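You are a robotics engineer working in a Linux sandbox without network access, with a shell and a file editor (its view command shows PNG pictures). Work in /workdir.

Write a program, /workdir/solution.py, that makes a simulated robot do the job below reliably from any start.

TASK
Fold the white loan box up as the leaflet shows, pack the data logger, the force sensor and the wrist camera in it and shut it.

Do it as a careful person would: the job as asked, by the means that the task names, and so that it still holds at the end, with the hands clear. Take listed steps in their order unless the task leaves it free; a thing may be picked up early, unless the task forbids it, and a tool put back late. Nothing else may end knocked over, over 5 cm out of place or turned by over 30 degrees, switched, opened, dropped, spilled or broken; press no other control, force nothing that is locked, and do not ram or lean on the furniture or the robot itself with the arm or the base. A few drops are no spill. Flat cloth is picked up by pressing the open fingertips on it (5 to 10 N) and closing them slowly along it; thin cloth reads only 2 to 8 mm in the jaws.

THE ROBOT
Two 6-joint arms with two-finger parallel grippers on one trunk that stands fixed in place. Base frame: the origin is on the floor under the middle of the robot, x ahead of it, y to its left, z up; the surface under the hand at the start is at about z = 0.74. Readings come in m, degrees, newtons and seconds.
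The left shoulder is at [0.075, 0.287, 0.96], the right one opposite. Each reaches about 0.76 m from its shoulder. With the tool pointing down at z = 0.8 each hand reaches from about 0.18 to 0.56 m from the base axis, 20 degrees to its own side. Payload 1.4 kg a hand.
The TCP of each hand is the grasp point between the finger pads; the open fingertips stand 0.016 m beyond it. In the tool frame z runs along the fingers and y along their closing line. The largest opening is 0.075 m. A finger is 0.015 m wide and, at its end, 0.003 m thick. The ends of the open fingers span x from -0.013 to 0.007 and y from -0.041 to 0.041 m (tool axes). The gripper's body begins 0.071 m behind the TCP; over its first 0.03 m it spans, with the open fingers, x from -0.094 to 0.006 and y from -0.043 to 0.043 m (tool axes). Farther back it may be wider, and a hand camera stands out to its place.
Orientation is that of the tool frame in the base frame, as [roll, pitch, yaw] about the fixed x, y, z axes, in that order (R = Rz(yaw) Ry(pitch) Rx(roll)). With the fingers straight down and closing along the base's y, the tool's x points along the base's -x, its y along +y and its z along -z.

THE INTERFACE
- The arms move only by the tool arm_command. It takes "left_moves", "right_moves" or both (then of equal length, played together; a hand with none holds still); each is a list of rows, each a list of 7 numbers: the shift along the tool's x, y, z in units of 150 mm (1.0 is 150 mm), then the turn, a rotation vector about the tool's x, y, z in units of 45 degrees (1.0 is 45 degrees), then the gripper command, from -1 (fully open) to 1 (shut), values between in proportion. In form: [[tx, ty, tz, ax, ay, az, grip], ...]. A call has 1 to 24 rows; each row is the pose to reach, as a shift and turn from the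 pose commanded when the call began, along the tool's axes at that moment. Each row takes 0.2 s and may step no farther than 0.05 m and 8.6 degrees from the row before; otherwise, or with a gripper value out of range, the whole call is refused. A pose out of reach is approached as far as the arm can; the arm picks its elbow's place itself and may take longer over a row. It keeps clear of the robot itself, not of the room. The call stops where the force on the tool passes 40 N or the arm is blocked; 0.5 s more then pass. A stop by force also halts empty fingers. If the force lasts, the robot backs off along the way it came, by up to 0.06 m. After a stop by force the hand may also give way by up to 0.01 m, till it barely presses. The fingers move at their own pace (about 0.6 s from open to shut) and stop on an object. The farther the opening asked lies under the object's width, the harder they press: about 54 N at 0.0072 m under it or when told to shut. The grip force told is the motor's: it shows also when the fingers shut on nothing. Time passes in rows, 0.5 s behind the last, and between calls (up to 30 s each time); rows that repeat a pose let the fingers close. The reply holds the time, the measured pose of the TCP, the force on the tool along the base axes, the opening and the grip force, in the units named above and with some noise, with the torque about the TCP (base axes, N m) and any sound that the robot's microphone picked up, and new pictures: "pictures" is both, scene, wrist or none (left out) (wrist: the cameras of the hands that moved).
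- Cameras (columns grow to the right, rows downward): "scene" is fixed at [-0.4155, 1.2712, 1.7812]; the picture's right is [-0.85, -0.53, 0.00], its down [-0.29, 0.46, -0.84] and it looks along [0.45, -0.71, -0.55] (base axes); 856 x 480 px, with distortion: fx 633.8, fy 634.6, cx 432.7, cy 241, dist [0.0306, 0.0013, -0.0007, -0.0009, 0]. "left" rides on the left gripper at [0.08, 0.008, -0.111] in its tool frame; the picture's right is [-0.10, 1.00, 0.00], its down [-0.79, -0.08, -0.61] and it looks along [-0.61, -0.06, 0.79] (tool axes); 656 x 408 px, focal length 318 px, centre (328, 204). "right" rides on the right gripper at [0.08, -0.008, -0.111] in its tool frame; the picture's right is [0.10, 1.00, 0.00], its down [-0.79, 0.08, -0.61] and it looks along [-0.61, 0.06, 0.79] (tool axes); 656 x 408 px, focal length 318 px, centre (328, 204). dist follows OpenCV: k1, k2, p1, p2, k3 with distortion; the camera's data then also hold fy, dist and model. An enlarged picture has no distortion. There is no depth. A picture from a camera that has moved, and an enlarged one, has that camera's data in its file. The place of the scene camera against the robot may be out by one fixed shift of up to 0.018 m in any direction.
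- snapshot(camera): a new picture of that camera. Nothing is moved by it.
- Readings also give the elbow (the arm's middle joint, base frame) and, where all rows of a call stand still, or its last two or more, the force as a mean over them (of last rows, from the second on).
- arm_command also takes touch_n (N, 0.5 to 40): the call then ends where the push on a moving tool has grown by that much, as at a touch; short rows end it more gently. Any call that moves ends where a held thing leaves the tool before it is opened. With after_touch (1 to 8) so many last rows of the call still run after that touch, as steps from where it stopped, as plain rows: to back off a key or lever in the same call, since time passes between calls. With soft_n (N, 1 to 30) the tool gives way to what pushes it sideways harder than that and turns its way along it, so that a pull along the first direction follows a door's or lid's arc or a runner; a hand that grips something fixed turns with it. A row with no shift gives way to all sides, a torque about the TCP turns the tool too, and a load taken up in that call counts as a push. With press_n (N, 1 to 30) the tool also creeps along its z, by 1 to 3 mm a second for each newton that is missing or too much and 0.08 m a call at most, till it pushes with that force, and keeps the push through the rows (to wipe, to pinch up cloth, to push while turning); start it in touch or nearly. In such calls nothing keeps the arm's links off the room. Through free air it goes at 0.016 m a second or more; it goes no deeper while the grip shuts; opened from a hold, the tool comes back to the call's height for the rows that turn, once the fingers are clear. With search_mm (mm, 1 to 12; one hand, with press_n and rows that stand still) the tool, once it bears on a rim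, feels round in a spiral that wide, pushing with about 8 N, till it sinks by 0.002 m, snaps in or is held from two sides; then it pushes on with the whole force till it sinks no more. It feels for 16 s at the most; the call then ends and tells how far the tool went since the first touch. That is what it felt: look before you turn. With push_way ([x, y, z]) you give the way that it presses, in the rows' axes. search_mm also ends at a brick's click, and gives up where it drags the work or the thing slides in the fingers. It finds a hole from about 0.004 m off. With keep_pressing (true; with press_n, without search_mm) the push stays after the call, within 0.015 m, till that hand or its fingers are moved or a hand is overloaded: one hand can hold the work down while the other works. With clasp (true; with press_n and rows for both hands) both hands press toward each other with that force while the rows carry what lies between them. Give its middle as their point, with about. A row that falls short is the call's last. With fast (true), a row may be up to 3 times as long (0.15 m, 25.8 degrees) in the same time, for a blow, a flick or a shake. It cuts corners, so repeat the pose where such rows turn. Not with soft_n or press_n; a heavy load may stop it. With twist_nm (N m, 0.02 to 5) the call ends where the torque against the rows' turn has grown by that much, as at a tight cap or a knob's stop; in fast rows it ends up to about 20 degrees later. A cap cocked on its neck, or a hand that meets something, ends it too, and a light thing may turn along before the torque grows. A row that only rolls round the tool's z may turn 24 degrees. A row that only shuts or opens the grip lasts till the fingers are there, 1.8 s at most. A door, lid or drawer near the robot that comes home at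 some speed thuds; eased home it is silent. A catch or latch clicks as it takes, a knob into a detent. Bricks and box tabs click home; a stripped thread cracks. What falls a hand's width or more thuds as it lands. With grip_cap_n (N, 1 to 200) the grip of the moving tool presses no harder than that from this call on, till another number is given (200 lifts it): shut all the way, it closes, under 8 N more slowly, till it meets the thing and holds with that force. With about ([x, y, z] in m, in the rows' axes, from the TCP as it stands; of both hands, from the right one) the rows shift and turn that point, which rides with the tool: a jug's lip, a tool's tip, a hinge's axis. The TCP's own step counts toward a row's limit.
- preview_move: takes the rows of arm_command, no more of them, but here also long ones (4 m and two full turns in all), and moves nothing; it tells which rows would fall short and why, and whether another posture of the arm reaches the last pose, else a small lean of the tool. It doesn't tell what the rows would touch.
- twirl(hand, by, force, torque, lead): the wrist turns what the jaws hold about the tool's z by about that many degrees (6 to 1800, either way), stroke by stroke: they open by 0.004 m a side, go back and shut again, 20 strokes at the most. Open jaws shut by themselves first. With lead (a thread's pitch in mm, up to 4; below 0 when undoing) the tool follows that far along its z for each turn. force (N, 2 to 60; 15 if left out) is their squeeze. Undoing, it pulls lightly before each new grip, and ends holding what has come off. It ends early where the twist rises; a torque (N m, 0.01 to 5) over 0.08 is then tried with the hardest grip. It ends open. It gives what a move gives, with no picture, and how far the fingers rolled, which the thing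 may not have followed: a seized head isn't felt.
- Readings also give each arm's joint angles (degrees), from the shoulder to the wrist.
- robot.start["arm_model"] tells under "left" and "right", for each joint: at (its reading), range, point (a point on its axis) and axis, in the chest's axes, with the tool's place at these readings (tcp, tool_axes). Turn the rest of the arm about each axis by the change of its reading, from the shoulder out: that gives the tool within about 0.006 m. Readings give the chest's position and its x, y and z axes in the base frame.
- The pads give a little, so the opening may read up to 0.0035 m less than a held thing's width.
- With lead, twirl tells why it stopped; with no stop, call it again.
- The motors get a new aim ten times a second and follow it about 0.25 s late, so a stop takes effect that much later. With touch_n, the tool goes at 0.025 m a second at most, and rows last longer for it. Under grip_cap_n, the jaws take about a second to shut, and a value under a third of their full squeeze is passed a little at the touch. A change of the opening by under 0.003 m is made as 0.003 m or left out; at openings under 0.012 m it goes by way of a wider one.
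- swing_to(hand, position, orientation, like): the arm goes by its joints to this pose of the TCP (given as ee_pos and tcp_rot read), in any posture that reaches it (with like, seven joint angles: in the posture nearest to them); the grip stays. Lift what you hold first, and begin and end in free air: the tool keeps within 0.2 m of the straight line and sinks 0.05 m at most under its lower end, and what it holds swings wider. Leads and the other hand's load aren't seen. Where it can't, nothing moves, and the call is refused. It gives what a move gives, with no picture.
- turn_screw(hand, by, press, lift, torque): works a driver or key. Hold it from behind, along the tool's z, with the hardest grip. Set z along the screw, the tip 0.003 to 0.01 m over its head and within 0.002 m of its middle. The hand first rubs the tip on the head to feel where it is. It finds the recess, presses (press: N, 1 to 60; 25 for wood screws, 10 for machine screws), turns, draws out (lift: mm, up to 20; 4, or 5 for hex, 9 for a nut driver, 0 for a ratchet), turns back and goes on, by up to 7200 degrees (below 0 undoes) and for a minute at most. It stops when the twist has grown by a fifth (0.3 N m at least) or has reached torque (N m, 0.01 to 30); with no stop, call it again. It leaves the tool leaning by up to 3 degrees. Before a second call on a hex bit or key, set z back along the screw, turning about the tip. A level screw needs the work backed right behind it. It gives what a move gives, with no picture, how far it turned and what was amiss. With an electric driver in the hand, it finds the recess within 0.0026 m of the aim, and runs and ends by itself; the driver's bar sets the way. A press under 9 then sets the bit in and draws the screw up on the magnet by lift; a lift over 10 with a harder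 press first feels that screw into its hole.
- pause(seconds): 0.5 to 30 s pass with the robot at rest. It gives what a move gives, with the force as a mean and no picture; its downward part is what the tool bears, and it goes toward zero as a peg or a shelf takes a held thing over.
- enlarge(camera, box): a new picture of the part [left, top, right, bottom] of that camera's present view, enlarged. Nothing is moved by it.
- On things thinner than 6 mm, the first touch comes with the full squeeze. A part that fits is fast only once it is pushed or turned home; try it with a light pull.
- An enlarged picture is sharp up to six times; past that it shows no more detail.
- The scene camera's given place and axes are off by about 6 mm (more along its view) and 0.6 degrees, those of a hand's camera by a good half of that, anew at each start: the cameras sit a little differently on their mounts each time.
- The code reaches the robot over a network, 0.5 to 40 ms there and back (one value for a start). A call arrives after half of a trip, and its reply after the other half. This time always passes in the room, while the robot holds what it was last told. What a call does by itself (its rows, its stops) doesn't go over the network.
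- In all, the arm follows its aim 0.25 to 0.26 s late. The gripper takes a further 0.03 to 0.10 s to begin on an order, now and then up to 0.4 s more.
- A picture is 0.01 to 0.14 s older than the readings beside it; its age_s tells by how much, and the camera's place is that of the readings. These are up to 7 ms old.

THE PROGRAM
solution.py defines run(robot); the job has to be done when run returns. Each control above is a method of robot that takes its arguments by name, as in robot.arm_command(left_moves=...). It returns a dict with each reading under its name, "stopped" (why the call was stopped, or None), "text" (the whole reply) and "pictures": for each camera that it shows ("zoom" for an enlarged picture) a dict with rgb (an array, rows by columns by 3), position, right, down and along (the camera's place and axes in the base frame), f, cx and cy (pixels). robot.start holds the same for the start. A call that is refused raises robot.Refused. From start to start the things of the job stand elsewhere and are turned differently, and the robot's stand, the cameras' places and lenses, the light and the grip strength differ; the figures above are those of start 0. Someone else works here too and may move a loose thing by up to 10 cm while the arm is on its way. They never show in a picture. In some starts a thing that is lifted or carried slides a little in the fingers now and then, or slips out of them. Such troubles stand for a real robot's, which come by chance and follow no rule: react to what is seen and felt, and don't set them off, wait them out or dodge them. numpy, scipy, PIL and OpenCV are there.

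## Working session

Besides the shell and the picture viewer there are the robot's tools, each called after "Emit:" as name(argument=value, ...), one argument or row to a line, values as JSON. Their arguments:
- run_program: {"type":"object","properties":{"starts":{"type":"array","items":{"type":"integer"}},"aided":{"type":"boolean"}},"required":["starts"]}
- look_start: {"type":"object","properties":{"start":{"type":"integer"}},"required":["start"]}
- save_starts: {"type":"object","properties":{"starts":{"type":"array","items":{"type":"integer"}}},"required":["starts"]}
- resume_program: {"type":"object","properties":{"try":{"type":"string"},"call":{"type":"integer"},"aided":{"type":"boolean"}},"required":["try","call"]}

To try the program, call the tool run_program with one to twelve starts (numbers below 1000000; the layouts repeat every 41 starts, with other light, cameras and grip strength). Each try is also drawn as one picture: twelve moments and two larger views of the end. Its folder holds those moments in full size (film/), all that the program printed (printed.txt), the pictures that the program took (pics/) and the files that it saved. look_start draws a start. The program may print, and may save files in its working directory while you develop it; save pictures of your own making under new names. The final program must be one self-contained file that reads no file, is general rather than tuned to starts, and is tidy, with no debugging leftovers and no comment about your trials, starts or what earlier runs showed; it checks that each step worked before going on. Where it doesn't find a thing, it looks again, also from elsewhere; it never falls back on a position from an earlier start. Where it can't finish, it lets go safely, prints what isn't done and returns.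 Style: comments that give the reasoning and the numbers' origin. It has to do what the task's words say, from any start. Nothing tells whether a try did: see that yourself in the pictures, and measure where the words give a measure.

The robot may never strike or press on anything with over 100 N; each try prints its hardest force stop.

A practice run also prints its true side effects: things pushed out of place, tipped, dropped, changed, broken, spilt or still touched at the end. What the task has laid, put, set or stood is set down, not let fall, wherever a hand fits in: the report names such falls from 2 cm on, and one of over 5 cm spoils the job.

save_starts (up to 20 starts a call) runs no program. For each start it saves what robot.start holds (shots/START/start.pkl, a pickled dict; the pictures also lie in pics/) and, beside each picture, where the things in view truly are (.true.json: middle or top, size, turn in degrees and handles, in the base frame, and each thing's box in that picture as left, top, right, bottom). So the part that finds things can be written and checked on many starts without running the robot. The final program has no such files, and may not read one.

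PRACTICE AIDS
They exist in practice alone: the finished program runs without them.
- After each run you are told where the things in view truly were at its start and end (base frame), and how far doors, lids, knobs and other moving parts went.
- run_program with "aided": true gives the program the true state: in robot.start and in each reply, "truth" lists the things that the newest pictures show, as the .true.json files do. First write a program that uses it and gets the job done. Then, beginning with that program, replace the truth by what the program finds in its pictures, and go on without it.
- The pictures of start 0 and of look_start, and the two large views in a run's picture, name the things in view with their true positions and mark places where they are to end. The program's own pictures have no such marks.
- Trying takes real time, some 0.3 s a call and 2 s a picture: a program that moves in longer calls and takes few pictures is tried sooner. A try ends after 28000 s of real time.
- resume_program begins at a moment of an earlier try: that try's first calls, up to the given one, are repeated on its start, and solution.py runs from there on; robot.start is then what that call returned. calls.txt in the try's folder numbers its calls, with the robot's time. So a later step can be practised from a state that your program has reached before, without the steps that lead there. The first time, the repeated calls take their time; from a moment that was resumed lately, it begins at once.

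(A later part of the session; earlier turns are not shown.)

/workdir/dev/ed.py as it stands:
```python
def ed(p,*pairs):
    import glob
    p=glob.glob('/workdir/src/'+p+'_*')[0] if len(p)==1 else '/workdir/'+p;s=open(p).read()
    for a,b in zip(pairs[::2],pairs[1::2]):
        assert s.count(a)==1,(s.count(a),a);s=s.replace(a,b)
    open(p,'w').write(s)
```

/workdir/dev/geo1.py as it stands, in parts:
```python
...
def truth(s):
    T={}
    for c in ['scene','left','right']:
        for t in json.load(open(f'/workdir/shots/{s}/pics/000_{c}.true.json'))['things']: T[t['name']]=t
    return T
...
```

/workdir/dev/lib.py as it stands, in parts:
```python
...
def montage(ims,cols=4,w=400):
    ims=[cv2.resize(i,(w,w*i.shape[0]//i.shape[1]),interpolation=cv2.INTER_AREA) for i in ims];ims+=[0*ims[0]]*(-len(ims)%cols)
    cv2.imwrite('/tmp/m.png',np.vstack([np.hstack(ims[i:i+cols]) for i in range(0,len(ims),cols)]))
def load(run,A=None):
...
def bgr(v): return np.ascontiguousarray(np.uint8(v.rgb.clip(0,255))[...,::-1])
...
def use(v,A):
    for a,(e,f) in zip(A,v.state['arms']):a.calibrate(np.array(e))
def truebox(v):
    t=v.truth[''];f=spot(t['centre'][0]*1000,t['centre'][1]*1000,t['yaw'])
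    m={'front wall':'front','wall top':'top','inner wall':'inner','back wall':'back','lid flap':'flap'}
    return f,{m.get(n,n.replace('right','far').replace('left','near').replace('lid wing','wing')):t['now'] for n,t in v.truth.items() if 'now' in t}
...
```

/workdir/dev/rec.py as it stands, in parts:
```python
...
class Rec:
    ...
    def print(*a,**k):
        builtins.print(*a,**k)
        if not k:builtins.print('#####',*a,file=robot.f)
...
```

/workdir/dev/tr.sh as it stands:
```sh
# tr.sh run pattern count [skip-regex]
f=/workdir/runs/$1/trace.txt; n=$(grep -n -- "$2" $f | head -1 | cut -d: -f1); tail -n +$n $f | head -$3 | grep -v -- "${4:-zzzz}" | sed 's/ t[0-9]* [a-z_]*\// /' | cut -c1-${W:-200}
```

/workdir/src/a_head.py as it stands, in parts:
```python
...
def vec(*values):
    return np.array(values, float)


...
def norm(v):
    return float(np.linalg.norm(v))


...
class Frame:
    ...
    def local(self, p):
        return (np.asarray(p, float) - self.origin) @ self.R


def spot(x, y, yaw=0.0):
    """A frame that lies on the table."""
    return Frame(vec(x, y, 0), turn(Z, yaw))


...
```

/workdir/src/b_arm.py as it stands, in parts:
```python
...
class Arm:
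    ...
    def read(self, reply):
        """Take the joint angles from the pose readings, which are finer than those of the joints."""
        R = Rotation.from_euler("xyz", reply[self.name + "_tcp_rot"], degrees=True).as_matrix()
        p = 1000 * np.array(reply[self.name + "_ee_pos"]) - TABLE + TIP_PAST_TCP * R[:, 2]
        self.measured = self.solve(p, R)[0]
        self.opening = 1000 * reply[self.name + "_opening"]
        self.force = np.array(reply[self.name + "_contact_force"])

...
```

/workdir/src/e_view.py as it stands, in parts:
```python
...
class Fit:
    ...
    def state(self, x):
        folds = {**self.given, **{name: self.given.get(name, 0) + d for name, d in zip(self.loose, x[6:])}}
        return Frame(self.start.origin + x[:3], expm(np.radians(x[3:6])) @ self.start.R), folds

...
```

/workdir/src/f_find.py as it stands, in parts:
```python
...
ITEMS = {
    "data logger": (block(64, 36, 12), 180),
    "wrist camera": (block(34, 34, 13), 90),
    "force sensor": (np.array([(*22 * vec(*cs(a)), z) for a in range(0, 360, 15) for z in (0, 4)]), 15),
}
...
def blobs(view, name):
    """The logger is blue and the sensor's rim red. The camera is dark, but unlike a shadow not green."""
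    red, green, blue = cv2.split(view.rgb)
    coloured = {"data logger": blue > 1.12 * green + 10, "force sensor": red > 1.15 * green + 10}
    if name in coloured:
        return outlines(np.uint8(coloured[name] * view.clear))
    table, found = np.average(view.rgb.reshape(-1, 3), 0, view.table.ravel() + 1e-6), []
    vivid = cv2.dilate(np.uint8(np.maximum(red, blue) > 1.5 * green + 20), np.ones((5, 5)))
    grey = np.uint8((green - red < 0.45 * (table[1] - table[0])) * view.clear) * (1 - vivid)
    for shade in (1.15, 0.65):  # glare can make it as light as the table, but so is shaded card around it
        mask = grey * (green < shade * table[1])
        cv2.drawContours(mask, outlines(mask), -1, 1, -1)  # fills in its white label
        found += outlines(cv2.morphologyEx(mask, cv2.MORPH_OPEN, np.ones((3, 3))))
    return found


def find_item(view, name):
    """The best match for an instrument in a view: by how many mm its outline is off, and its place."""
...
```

```bash
cd /workdir; W=190 dev/tr.sh 066_start7 'raise_front' 260 'view\|drag\|look_at\|fit\|regain' | head -60
```

```text
301 raise_front l[88 48 61] e[-1 2 -7] F[1 -1 -1] o2.0 |[5 3 29] 0/10 rs=80
302 raise_front r[-3 -163 10] e[-3 0 0] F[1 -1 -1] o0.0 |[4 3 29] 0/10
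303 raise_front l[86 48 19] e[-3 2 -4] F[1 -1 18] o2.0 |[6 4 5] 0/2 fw=8 iw=3 rs=92 wt=4
304 swing_front l[86 47 19] e[-3 2 -4] F[-2 1 16] o2.0 r[1 -144 64] e[1 3 3] F[0 -2 -2] o0.0 |[5 4 5] 0/2 fw=36 iw=7 rfe=88 wt=8
305 swing_front l[86 47 19] e[-3 1 -4] F[-1 2 16] o2.0 r[-3 -74 92] e[-3 4 3] F[-2 -2 1] o0.0 |[5 4 1] 0/0 fw=87 lfe=89 rs=90
306 raise_front |[5 4 1] 0/0 rfe=90 wt=6
307 swing_front l[86 48 18] e[-3 2 -4] F[0 0 17] o2.0 r[-1 -161 39] e[-1 -1 -2] F[0 0 2] o0.0 |[5 4 1] 0/0 fw=49 iw=1 lfe=86 rfe=87 wt=1
308 release l[87 46 21] e[-2 0 -1] F[-1 1 4] o2.0 r[0 -216 57] e[0 -1 -3] F[0 0 -2] o0.0 |[5 4 1] 0/0
309 release l[88 46 22] e[-1 0 -1] F[0 0 -1] o40.0 |[5 4 2] 0/0 rfe=85 rs=83
315 grip l[90 48 22] e[-2 0 0] F[0 0 1] o44.8 |[4 1 2] 0/0
316 grip l[88 47 21] e[0 -1 -1] F[2 0 0] o2.0 |[5 1 2] 0/0 rfe=87 rs=90
318 roll_front l[87 50 18] e[-1 3 -3] F[0 0 12] o2.0 r[-6 -218 65] e[-6 -3 -5] F[0 -1 1] o0.0 |[5 1 1] 0/0
319 swing_front l[87 48 18] e[-1 1 -3] F[0 1 12] o2.0 r[-2 -98 74] e[-2 2 2] F[-2 -2 0] o44.6 |[5 1 1] 0/0 fw=87 iw=3 lfe=89 rfe=89 wt=4
320 insist l[86 46 18] e[-2 -1 -2] F[0 4 14] o2.0 r[-5 -71 77] e[-5 11 7] F[-3 -4 3] o47.6 |[5 1 1] 0/0 fw=91 iw=13 lfe=92 wt=18
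321 insist l[86 47 18] e[-2 0 -2] F[1 2 11] o2.0 r[-5 -62 68] e[-5 8 9] F[-2 -6 10] o47.4 |[5 1 1] 0/0 lfe=95 rfe=95 wt=32
322 insist l[86 47 18] e[-2 0 -3] F[0 1 12] o2.0 r[-5 -57 63] e[-5 8 17] F[-4 -8 17] o47.2 |[5 1 1] 0/0 lfe=98 rfe=114 wt=44
323 insist l[86 47 18] e[-2 0 -3] F[-1 3 13] o2.0 r[-6 -57 62] e[-6 8 16] F[-1 -7 21] o47.2 |[5 1 1] 0/0 iw=11
324 insist l[86 47 18] e[-2 0 -2] F[0 4 12] o2.0 r[-6 -57 62] e[-6 8 16] F[-2 -8 22] o47.2 |[5 1 1] 0/0 wt=46
325 insist l[87 47 18] e[-1 0 -3] F[0 1 13] o2.0 r[-5 -56 56] e[-5 10 20] F[-3 -7 19] o40.8 |[5 1 1] 0/0 iw=20 wt=54
326 insist l[87 47 18] e[-1 0 -3] F[1 3 13] o2.0 r[-5 -57 55] e[-5 10 19] F[-2 -6 24] o40.8 |[5 1 1] 0/0 ls=83 wt=56
327 insist l[87 47 18] e[-1 0 -3] F[1 2 13] o2.0 r[-5 -57 55] e[-5 10 19] F[-2 -6 24] o40.6 |[5 1 1] 0/0 iw=17 rfe=112
328 roll_front r[-5 -61 49] e[-5 10 37] F[-2 -4 28] o29.6 |[5 1 1] 0/0 iw=28 rfe=107 wt=61
329 roll_front |[5 1 1] 0/0 iw=22 lfe=100 ls=85 rfe=102 wt=67
330 roll_front l[87 49 17] e[-1 2 -3] F[1 1 14] o2.0 r[-2 -72 50] e[-2 6 38] F[-2 -1 17] o7.6 |[5 1 1] 0/0 iw=15 ls=88 rfe=99 wt=77
331 roll_front |[5 1 1] 0/0
332 release l[88 48 20] e[1 1 -1] F[-1 1 2] o2.0 |[5 1 1] 0/0
333 release l[88 48 20] e[0 1 -1] F[0 0 1] o40.0 |[5 1 1] 0/0
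334 click_tabs l[-55 246 201] e[2 0 1] F[2 1 2] o75.0 |[5 1 1] 0/0
335 click_tabs r[-2 -73 52] e[-1 17 2] F[-3 -1 8] o6.8 |[5 1 1] 0/0 fw=89 iw=17 lfe=97 rfe=90 rs=88 wt=80
336 click_tabs |[5 1 2] 0/0 fw=79 lfe=88 rfe=88 wt=84
337 click_tabs r[-2 -82 53] e[-1 14 3] F[-2 0 10] o6.6 |[5 1 2] 0/0
338 click_tabs |[5 1 2] 0/0 fw=49 lfe=84 ls=81 rfe=85 rs=83 wt=87
339 release r[-5 -80 47] e[-3 -9 -3] F[2 2 0] o6.8 |[5 38 2] -1/0 fw=51 iw=12 wt=50
340 release r[-3 -75 47] e[-1 -3 -3] F[2 2 -1] o39.6 |[5 60 2] -1/0
##### Could not roll the front wall: the box does not slide into place
424 release l[364 220 58] e[-4 1 -7] F[0 1 0] o30.0 |[5 0 2] 2/0
425 let_go l[367 279 79] e[-1 0 -1] F[2 0 0] o30.0 |[5 0 2] 2/0
426 release r[377 -53 59] e[-2 -1 -7] F[-1 0 -1] o30.0 |[5 0 2] 2/0
427 let_go r[380 -113 78] e[0 -1 -2] F[2 1 -1] o30.0 |[5 0 2] 2/0
451 grip l[89 49 22] e[-3 1 0] F[0 0 1] o44.8 |[5 2 2] 0/0
452 grip l[89 47 22] e[1 -1 0] F[3 0 0] o2.0 |[8 1 2] 0/0 rfe=87 rs=90
454 roll_front l[89 51 19] e[-1 4 -3] F[-2 0 11] o2.0 r[-5 -217 62] e[-5 -2 -8] F[-2 1 1] o74.6 |[7 2 1] 0/0
455 insist l[88 48 19] e[-1 1 -3] F[0 3 14] o2.0 r[-3 -61 42] e F[-2 -1 4] o49.4 |[7 2 1] 0/0 fw=90 iw=17 lfe=97 ls=85 rfe=90 wt=68
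456 insist r[-3 -61 36] e[-3 5 -10] F[-2 -2 4] o49.4 |[7 2 1] 0/0 iw=19 ls=87 wt=77
457 insist l[88 48 19] e[-1 1 -3] F[-1 1 13] o2.0 r[-3 -60 29] e[-3 6 -6] F[-2 -3 5] o37.6 |[7 2 1] 0/0 iw=23 lfe=93 ls=90 wt=96
458 roll_front r[-4 -65 5] e[-4 6 -7] F[-2 -2 8] o28.0 |[7 2 1] 0/0 iw=58 wt=98
459 roll_front |[7 2 1] 0/0 lfe=90
460 roll_front l[88 50 19] e[-1 3 -3] F[-1 1 14] o2.0 r[-1 -77 8] e[-1 1 -4] F[4 4 -2] o8.8 |[7 3 1] 0/0 iw=111 ls=88 wt=70
461 roll_front |[7 2 1] 0/0
462 release l[90 49 21] e[0 1 -1] F[-1 1 2] o2.0 |[7 2 1] 0/0
463 release l[89 48 21] e[0 0 -1] F[-1 1 -1] o40.0 |[7 2 2] 0/0 bw=-1
464 click_tabs l[-42 223 201] e[3 -1 1] F[1 0 1] o75.0 |[8 0 2] 0/0 iw=109
465 click_tabs r[5 -65 11] e[6 32 3] F[-1 -3 9] o10.0 |[16 15 5] 1/2 bw=2 iw=104 wt=77
466 click_tabs |[16 15 5] 1/2
467 click_tabs r[6 -60 17] e[7 43 9] F[-2 -4 12] o11.2 |[18 18 8] 1/5 bw=5 iw=101 wt=80 HEARD click, click
468 click_tabs |[18 18 7] 0/4 iw=99
469 release r[-3 -83 6] e[-2 -4 -2] F[3 1 0] o9.0 |[6 -4 2] 0/0 bw=0 wt=82
470 release r[-2 -79 7] e[-1 -1 -1] F[2 2 0] o40.0 |[6 -3 2] 0/0
476 press_front r[-6 -74 46] e[-6 2 -5] F[-2 1 26] o0.0 |[3 2 2] -0/0 iw=94 wt=86
482 grip r[-4 -78 16] e[-4 0 -2] F[0 -1 2] o40.0 |[3 2 2] -0/0
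```

```bash
cd /workdir; W=150 dev/tr.sh 066_start4 '^316 ' 16 'view\|drag\|regain'; W=150 dev/tr.sh 066_start4 '^330 ' 30 'view\|regain'; cat dev/t10.py
```

```text
316 release r[-1 -75 50] e[-1 -3 -2] F[2 3 -1] o40.3 |[5 60 2] -0/0
317 look_at_box l[-61 238 200] e[-2 -1 0] F[2 -1 1] o75.0 r[-62 -263 200] e[0 -2 0] F[0 1 1] o75.0 |[5 60 2] -0/0
   fit 163 72 [370. 114.   0.] -0 fs=82 ns=84 front=79
   fit 160 88 front:0 top:0 inner:0 [370. 113.   0.] 0 fs=83 ns=84 front=3
   fit 154 64 front:25 top:0 inner:0 [370. 114.   0.] -0 fs=82 ns=86
   fit 158 62 front:50 top:0 inner:0 [370. 117.   0.] -0 fs=83 ns=84
   fit 184 25 front:50 top:50 inner:35 [370. 118.   0.] -0 fs=83 ns=84 front=54 top=42 inner=27
   fit 165 57 front:20 top:50 inner:35 [370. 117.   0.] -0 fs=83 ns=83 top=47 inner=32
   fit 182 20 [370. 120.  -0.] -0 fs=83 ns=83
   fit 183 69 front:0 top:0 inner:0 [371. 120.  -0.] 0 fs=83 ns=83 front=2
   fit 178 54 front:25 top:0 inner:0 [370. 120.  -0.] -0 fs=82 ns=83
   fit 164 46 front:50 top:0 inner:0 [370. 137.  -0.] -1 fs=83 ns=83 front=45
   fit 170 20 front:50 top:50 inner:35 [370. 132.   0.] -0 fs=84 ns=83 front=45 top=39 inner=26
   fit 176 60 front:20 top:50 inner:35 [370. 120.  -0.] -0 fs=83 ns=84 front=24 top=57 inner=41
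322 grip r[2 -82 11] e[2 -4 -1] F[0 0 1] o39.5 |[5 18 2] 0/0 fw=41
323 grip r[4 -67 25] e[4 11 13] F[1 0 9] o2.1 |[7 16 2] 0/0 fw=87 iw=-2 lfe=89 rfe=89 wt=3
330 let_go r[374 -8 78] e[0 -1 -2] F[2 2 0] o32.1 |[10 21 2] 2/0 fw=44
331 look_at_box l[309 300 200] e[-1 0 0] F[1 0 1] o75.0 r[312 -199 201] e[2 1 1] F[1 0 1] o74.7 |[10 20 2] 2/0
   fit 199 41 [373. 142.   0.] 1 fs=82 ns=83
   fit 182 80 front:0 top:0 inner:0 [374. 135.   0.] 1 fs=82 front=2
   fit 207 18 front:25 top:0 inner:0 [373. 139.   1.] 1 fs=82 ns=83 front=41
   fit 215 8 front:50 top:0 inner:0 [373. 142.   0.] 1 fs=82 ns=83 front=42 top=12 inner=11
   fit 206 25 front:50 top:50 inner:35 [373. 142.   0.] 1 fs=82 ns=83 front=40 top=54 inner=39
   fit 190 52 front:20 top:50 inner:35 [373. 136.   0.] 1 fs=82 ns=83 front=26
   fit 208 7 [373. 141.   0.] 1 fs=82 ns=83 front=43 top=11 inner=11
336 drag l[368 293 0] e[-3 2 -2] F[0 1 11] o0.0 r[369 21 1] e[-6 -6 -1] F[2 0 13] o0.0 |[3 64 1] -1/0 fw=0 iw=-1 wt=1
337 drag l[368 225 0] e[1 13 0] F[-1 4 11] o0.0 r[370 -39 1] e[5 21 0] F[2 6 5] o0.0 |[3 21 1] -1/0 fw=14 iw=2 wt=15
338 drag l[368 217 0] e[2 15 -1] F[-1 4 11] o0.0 r[370 -54 1] e[10 21 0] F[3 5 5] o0.0 |[3 14 1] -1/0
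339 drag l[371 218 59] e[3 1 -1] F[0 0 -1] o0.0 r[370 -54 60] e[0 0 0] F[-1 0 -1] o0.0 |[3 14 2] -1/0
340 look_at_box l[310 299 201] e[0 -1 1] F[3 0 0] o75.0 r[310 -199 199] e[0 1 -1] F[1 1 0] o75.0 |[3 14 2] -1/0
   fit 206 88 [370. 151.   0.] -1 fs=82 ns=83 front=47
   fit 192 97 [370. 151.   0.] -1 fs=82 ns=82
345 look_at_box l[310 400 198] e[0 0 -2] F[-1 -1 -1] o75.0 r[311 -302 197] e[1 -2 -3] F[-2 1 0] o75.0 |[3 14 2] -1/0
   fit 229 58 [369. 152.  -0.] -1 fs=82 ns=82 front=58
   fit 243 62 [369. 150.  -0.] -1 fs=82 ns=83 front=44
##### Could not roll the front wall: the box is not seen in the shape that it should have
352 release l[307 397 202] e[-2 -1 -4] F[-1 -2 -1] o75.0 |[3 14 2] -1/0
353 let_go l[307 397 202] e[-2 -1 -4] F[0 -1 -2] o75.0 |[3 14 2] -1/0
354 release r[307 -301 201] e[-2 0 -4] F[-2 0 0] o75.0 |[3 14 2] -1/0
355 let_go r[307 -301 201] e[-2 0 -4] F[0 2 -1] o75.0 |[3 14 2] -1/0
356 look_at_box l[305 299 201] e[-5 -1 1] F[2 1 1] o75.0 r[307 -199 200] e[-3 1 0] F[2 1 1] o75.0 |[3 14 2] -1/0
   fit 201 84 [369. 149.   0.] -1 fs=82 ns=84
   fit 260 1 front:0 [369. 150.   0.] -1 fs=83 ns=85 front=16 top=9 inner=6
   fit 249 1 front:25 [369. 150.   0.] -1 fs=83 ns=85 front=17 top=7 inner=6
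exec(open('/workdir/dev/lib.py').read())
A,V=load(sys.argv[1]);ims=[]
for i in eval(sys.argv[2]):
    P=pairs(V)[i];use(P[0],A);st=P[0].state;fo=st['plain']['folds'];f,t=truebox(P[0]);t={k:t.get(k,fo[k]) for k in fo}
    for v in P:v.bare=st['plain']['near_edge']+15,st['plain']['leaflet']-15
    for g in(fo,t):
        F=Fit(P,search(P,spot(*st['box']),g,24,8),g,loose=list(g));print(F.hits,F.agreement,f.local(F.frame.origin),{k:(round(v),round(t[k])) for k,v in F.folds.items()})
    ims+=[draw(v,F.frame,F.folds) for v in P]
montage(ims,2,560)
```

```bash
cd /workdir; for r in 065_start23 065_start7 064_start7; do echo == $r; grep 'roll_front/insist\|roll_front/swing\|fold_front/roll_front\|work/roll_front' runs/$r/trace.txt | head -13 | sed 's/ t[0-9]* [a-z_]*\// /; s/ l\[[^r]*r\[/ r[/' | cut -c1-150; done; grep -n -A16 'def roll_front' runs/065_start7/solution.py | tail -3; grep -n -B1 -A9 'for angle in range(10' runs/065_start7/solution.py
```

```text
== 065_start23
== 065_start7
== 064_start7
1237-        self.clicks = 0
1238:        for angle in range(10, 141, 10):  # the trailing finger keeps the wall upright, at v = -86
1239-            (c, s), lean = cs(angle), np.interp(angle, (0, 70, 90, 135, 160), (50, 40, 30, 5, 0))
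1240-            place = vec(-END, 50.7) + 6.7 * vec(*cs(90 - angle / 2)) + 30 * vec(s, c) + 2.5 * vec(-c, s)
1241-            lead(place, lean, (place[0] + 86) / cs(lean)[0] if angle >= 70 else 46, (max(7 * c, 4), -8 * s))
1242-            if angle % 30 == 0:
1243-                self.brace(right)
1244-                self.insist(right, vec(0, max(c, 0), -s) / norm((max(c, 0), s)), 14)
1245-        right.to((0, -72, 17), stance(180, -10), 27, vec(0, 3, -6), step=5)
1246-        self.play()
1247-        right.to((0, -78, 17), gap=7, push=0 * Z)
```

```bash
cd /workdir; for r in 065_start23 065_start7 064_start7 064_start23; do echo == $r; grep 'front/insist' -A1 runs/$r/trace.txt | head -9 | sed 's/ t[0-9]* [a-z_]*\// /; s/ l\[[^r]*r\[/ r[/' | cut -c1-130; done
```

```text
== 065_start23
307 insist r[-5 -76 73] e[-5 7 5] F[-2 -3 4] o45.3 |[0 5 1] 1/0 fw=91 iw=13 lfe=92 wt=15
308 insist r[-5 -64 60] e[-5 6 2] F[-1 -2 6] o45.6 |[0 5 1] 1/0 lfe=95 wt=39
309 insist r[-5 -61 47] e[-5 5 0] F[-1 -3 8] o45.6 |[0 5 1] 1/0 lfe=98 ls=84 wt=65
310 insist r[-4 -60 37] e[-4 7 0] F[-2 -6 8] o39.1 |[0 5 1] 1/0 iw=17 lfe=96 ls=90 wt=88
311 fold_front r[-3 -66 22] e[-3 6 5] F[-2 -4 9] o26.4 |[0 5 1] 1/0 iw=54 lfe=92 wt=93
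== 065_start7
312 insist r[-7 -76 72] e[-7 7 4] F[-1 -3 2] o44.8 |[3 3 1] -0/0 fw=91 iw=12 lfe=92 rfe=90 wt=14
313 insist r[-7 -63 60] e[-7 8 2] F[-1 -2 5] o45.2 |[4 3 1] -0/0 iw=14 lfe=95 wt=38
314 insist r[-6 -60 48] e[-6 6 1] F[-2 -3 8] o45.2 |[4 3 1] -0/0 lfe=98 ls=84 wt=62
315 insist r[-6 -60 35] e[-6 8 -2] F[-2 -4 6] o38.8 |[4 3 1] -0/0 iw=12 lfe=94 ls=90 wt=96
316 fold_front r[-5 -65 25] e[-5 7 8] F[-1 -3 9] o25.8 |[4 3 1] -0/0 iw=47 lfe=92 wt=98
== 064_start7
316 insist r[-4 -76 72] e[-4 7 4] F[-2 -3 3] o44.8 |[3 4 1] -0/0 fw=91 iw=12 lfe=92 rfe=90 wt=14
317 insist r[-5 -63 60] e[-5 8 2] F[-2 -1 6] o44.8 |[3 4 1] -0/0 iw=14 lfe=95 wt=38
318 insist r[-4 -60 49] e[-4 7 3] F[-3 -3 8] o45.2 |[3 4 1] -0/0 iw=16 lfe=98 ls=83 wt=58
319 insist r[-4 -59 36] e[-4 8 -1] F[-2 -3 5] o38.8 |[3 4 1] -0/0 iw=14 lfe=94 ls=90 rfe=92 wt=93
320 fold_front r[-2 -65 23] e[-2 7 6] F[0 -1 2] o25.8 |[3 4 2] -0/0 iw=51 lfe=92 wt=97 STOP stopped in row 5 (right hand): the hel
== 064_start23
301 insist r[-4 -76 72] e[-4 7 5] F[-2 -3 2] o45.3 |[4 6 1] 1/0 fw=91 iw=12 lfe=92 wt=14
302 insist r[-5 -64 60] e[-5 7 2] F[-1 -2 6] o45.6 |[4 6 1] 1/0 iw=14 lfe=95 wt=39
303 insist r[-4 -61 47] e[-4 6 0] F[-1 -4 7] o45.9 |[4 6 1] 1/0 lfe=98 ls=84 wt=64
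304 insist r[-4 -60 36] e[-4 7 0] F[-2 -4 6] o38.4 |[4 6 1] 1/0 lfe=95 ls=90 wt=91
305 fold_front r[-2 -67 22] e[-2 5 5] F[0 0 3] o25.7 |[4 6 2] 1/0 iw=53 lfe=92 wt=96 STOP stopped in row 5 (right hand): the held 
```

```bash
cd /workdir
rm -f /tmp/m.png; python3 - <<'E'
exec(open('/workdir/dev/lib.py').read())
A,V=load('066_start7')
P=[v for v in V if 'packed' in v.where and 'locate' not in v.where];Q=[v for v in V if 'approach' in v.where and v.n>P[0].n]
ims=[]
for v in P[:1]+Q[:1]:
    use(v,A);f,t=truebox(v);im=bgr(v)
    for n in ITEMS:
        e,p=find_item(v,n);print(v.n,n,e,p and spot(*v.state['box']).local(p.origin),p and p.yaw)
    for c in blobs(v,'wrist camera'): cv2.drawContours(im,[c],-1,(0,255,255),1)
    ims.append(im)
montage(ims,2,656)
E
```

```text
670 data logger 0.6600623931908656 [-34.1  32.2   0. ] -1.5370125444474205
670 wrist camera 16.926416165443882 [-54.1 -47.9   0. ] -23.209121339396454
670 force sensor 1.1682120423489883 [32.8 -6.6  0. ] -11.325708721898588
693 data logger 3.8372477231076636 [-34.9  31.6   0. ] -2.1158945677776373
693 wrist camera inf None None
693 force sensor 1.416242135875982 [32. -7.  0.] -3.020428440338083
```

View /tmp/m.png

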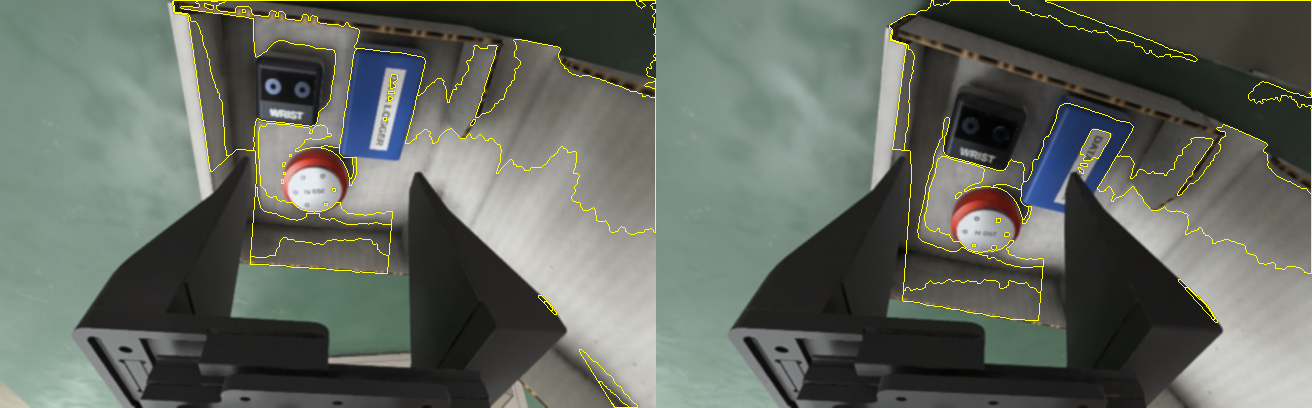

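```bash
cd /workdir; cat > dev/t12.py <<'E'
exec(open('/workdir/dev/lib.py').read())
src=open('/workdir/src/f_find.py').read()
for run in sys.argv[1:]:
    A,V=load(run)
    P=[v for v in V if 'packed' in v.where and 'locate' not in v.where]
    if not P: continue
    Q=[v for v in V if 'approach' in v.where and v.n>P[0].n]
    for v in P[:2]+Q[:2]:
        use(v,A);out=[]
        for sh in (1.15,.9,.75,.65,.55,.48,.42,.36,.3):
            exec(re.sub(r'for shade in \(.*?\):','for shade in (%f,):'%sh,src))
            e,p=find_item(v,'wrist camera');out.append('%.1f'%e+(str(spot(*v.state['box']).local(p.origin)[:2].round()) if e<6 else ''))
        print(run,v.n,np.average(v.rgb.reshape(-1,3),0,v.table.ravel()+1e-6),*out)
E
python3 dev/t12.py 066_start7
```

```text
066_start7 670 [112.6 131.8 120.6] 17.2 11.6 24.6 16.9 16.1 8.5 17.1 4.6[-40. -30.] 4.9[-38. -30.]
066_start7 685 [110.5 129.3 118.2] 15.1 10.3 24.6 23.2 16.2 9.5 2.2[-43. -29.] 4.6[-40. -30.] 4.7[-38. -30.]
066_start7 693 [104.9 121.4 112.5] inf inf inf inf inf 9.0 1.5[-43. -27.] 2.8[-42. -27.] 3.7[-39. -26.]
066_start7 696 [ 85.2 105.5  93.7] 11.6 21.2 20.4 2.9[-44. -17.] 2.8[-43. -16.] 2.6[-42. -14.] 3.2[-40. -12.] 5.3[-41. -19.] 9.9
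```

```bash
cd /workdir; cat > dev/t13.py <<'E'
# item detection against truth in all non-survey views of runs
exec(open('/workdir/dev/lib.py').read())
from multiprocessing import Pool
def one(run):
    A,V=load(run);out=[];ok=0;last=V[-1].state;t0=time.process_time();n=0
    for v in V:
        if not set(v.where)&{'map_table','approach','look_for','packed','find_blank'} or 'locate' in v.where: continue
        use(V[-1],A);pl=last['plain']
        for name in ITEMS:
            e,p=find_item(v,name);n+=1
            if e<4 and np.all(p.origin[:2]>(pl['near_edge'],pl['right_edge'])) and np.all(p.origin[:2]<(850,400)):
                t=[x for k,x in v.truth.items() if k==name]
                d=norm(p.origin[:2]-1000*vec(*t[0]['centre'][:2])) if t else -1
                if d>30: out.append((v.n,name,round(e,1),p.origin[:2].round().tolist()))
                else: ok+=1
    return run,ok,out,round((time.process_time()-t0)/n,2)
with Pool(4) as P:
    for r in P.imap(one,[d.split('/')[-1] for g in sys.argv[1:] for d in sorted(glob.glob('/workdir/runs/'+g))]): print(*r)
E
python3 - <<'E'
exec(open('/workdir/dev/ed.py').read())
ed('f','''    for shade in (1.15, 0.65):  # glare can make it as light as the table, but so is shaded card around it
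''','''    for shade in np.geomspace(1.15, 0.3, 11):  # glare makes it as light as the table; shaded card is darker
''')
E
nproc; OMP_NUM_THREADS=1 timeout 550 python3 dev/t13.py '066*' '065_start23' '061_start2'
```

```text
2
```

```bash
cd /workdir; ps aux | grep t13 | grep -v grep | head; free -m; python3 - <<'E'
exec(open('/workdir/dev/ed.py').read())
ed('dev/t13.py','from multiprocessing import Pool\n','','''with Pool(4) as P:
    for r in P.imap(one,[d.split('/')[-1] for g in sys.argv[1:] for d in sorted(glob.glob('/workdir/runs/'+g))]): print(*r)''',
'''for r in map(one,[d.split('/')[-1] for g in sys.argv[1:] for d in sorted(glob.glob('/workdir/runs/'+g))]): print(*r,flush=True)''')
E
grep -n geomspace src/f_find.py; time timeout 200 python3 dev/t13.py 066_start3 066_start38 066_start4
```

```text
               total        used        free      shared  buff/cache   available
Mem:            3984         292        3781          13          68        3692
Swap:              0           0           0
69:    for shade in np.geomspace(1.15, 0.3, 11):  # glare makes it as light as the table; shaded card is darker
066_start3 25 [] 0.03
066_start38 18 [(7, 'wrist camera', np.float64(3.6), [722.0, 6.0]), (41, 'wrist camera', np.float64(3.6), [835.0, -204.0])] 0.03
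066_start4 24 [(10, 'wrist camera', np.float64(3.5), [704.0, 86.0])] 0.03
real	0m11.805s
user	0m11.114s
sys	0m0.884s
```

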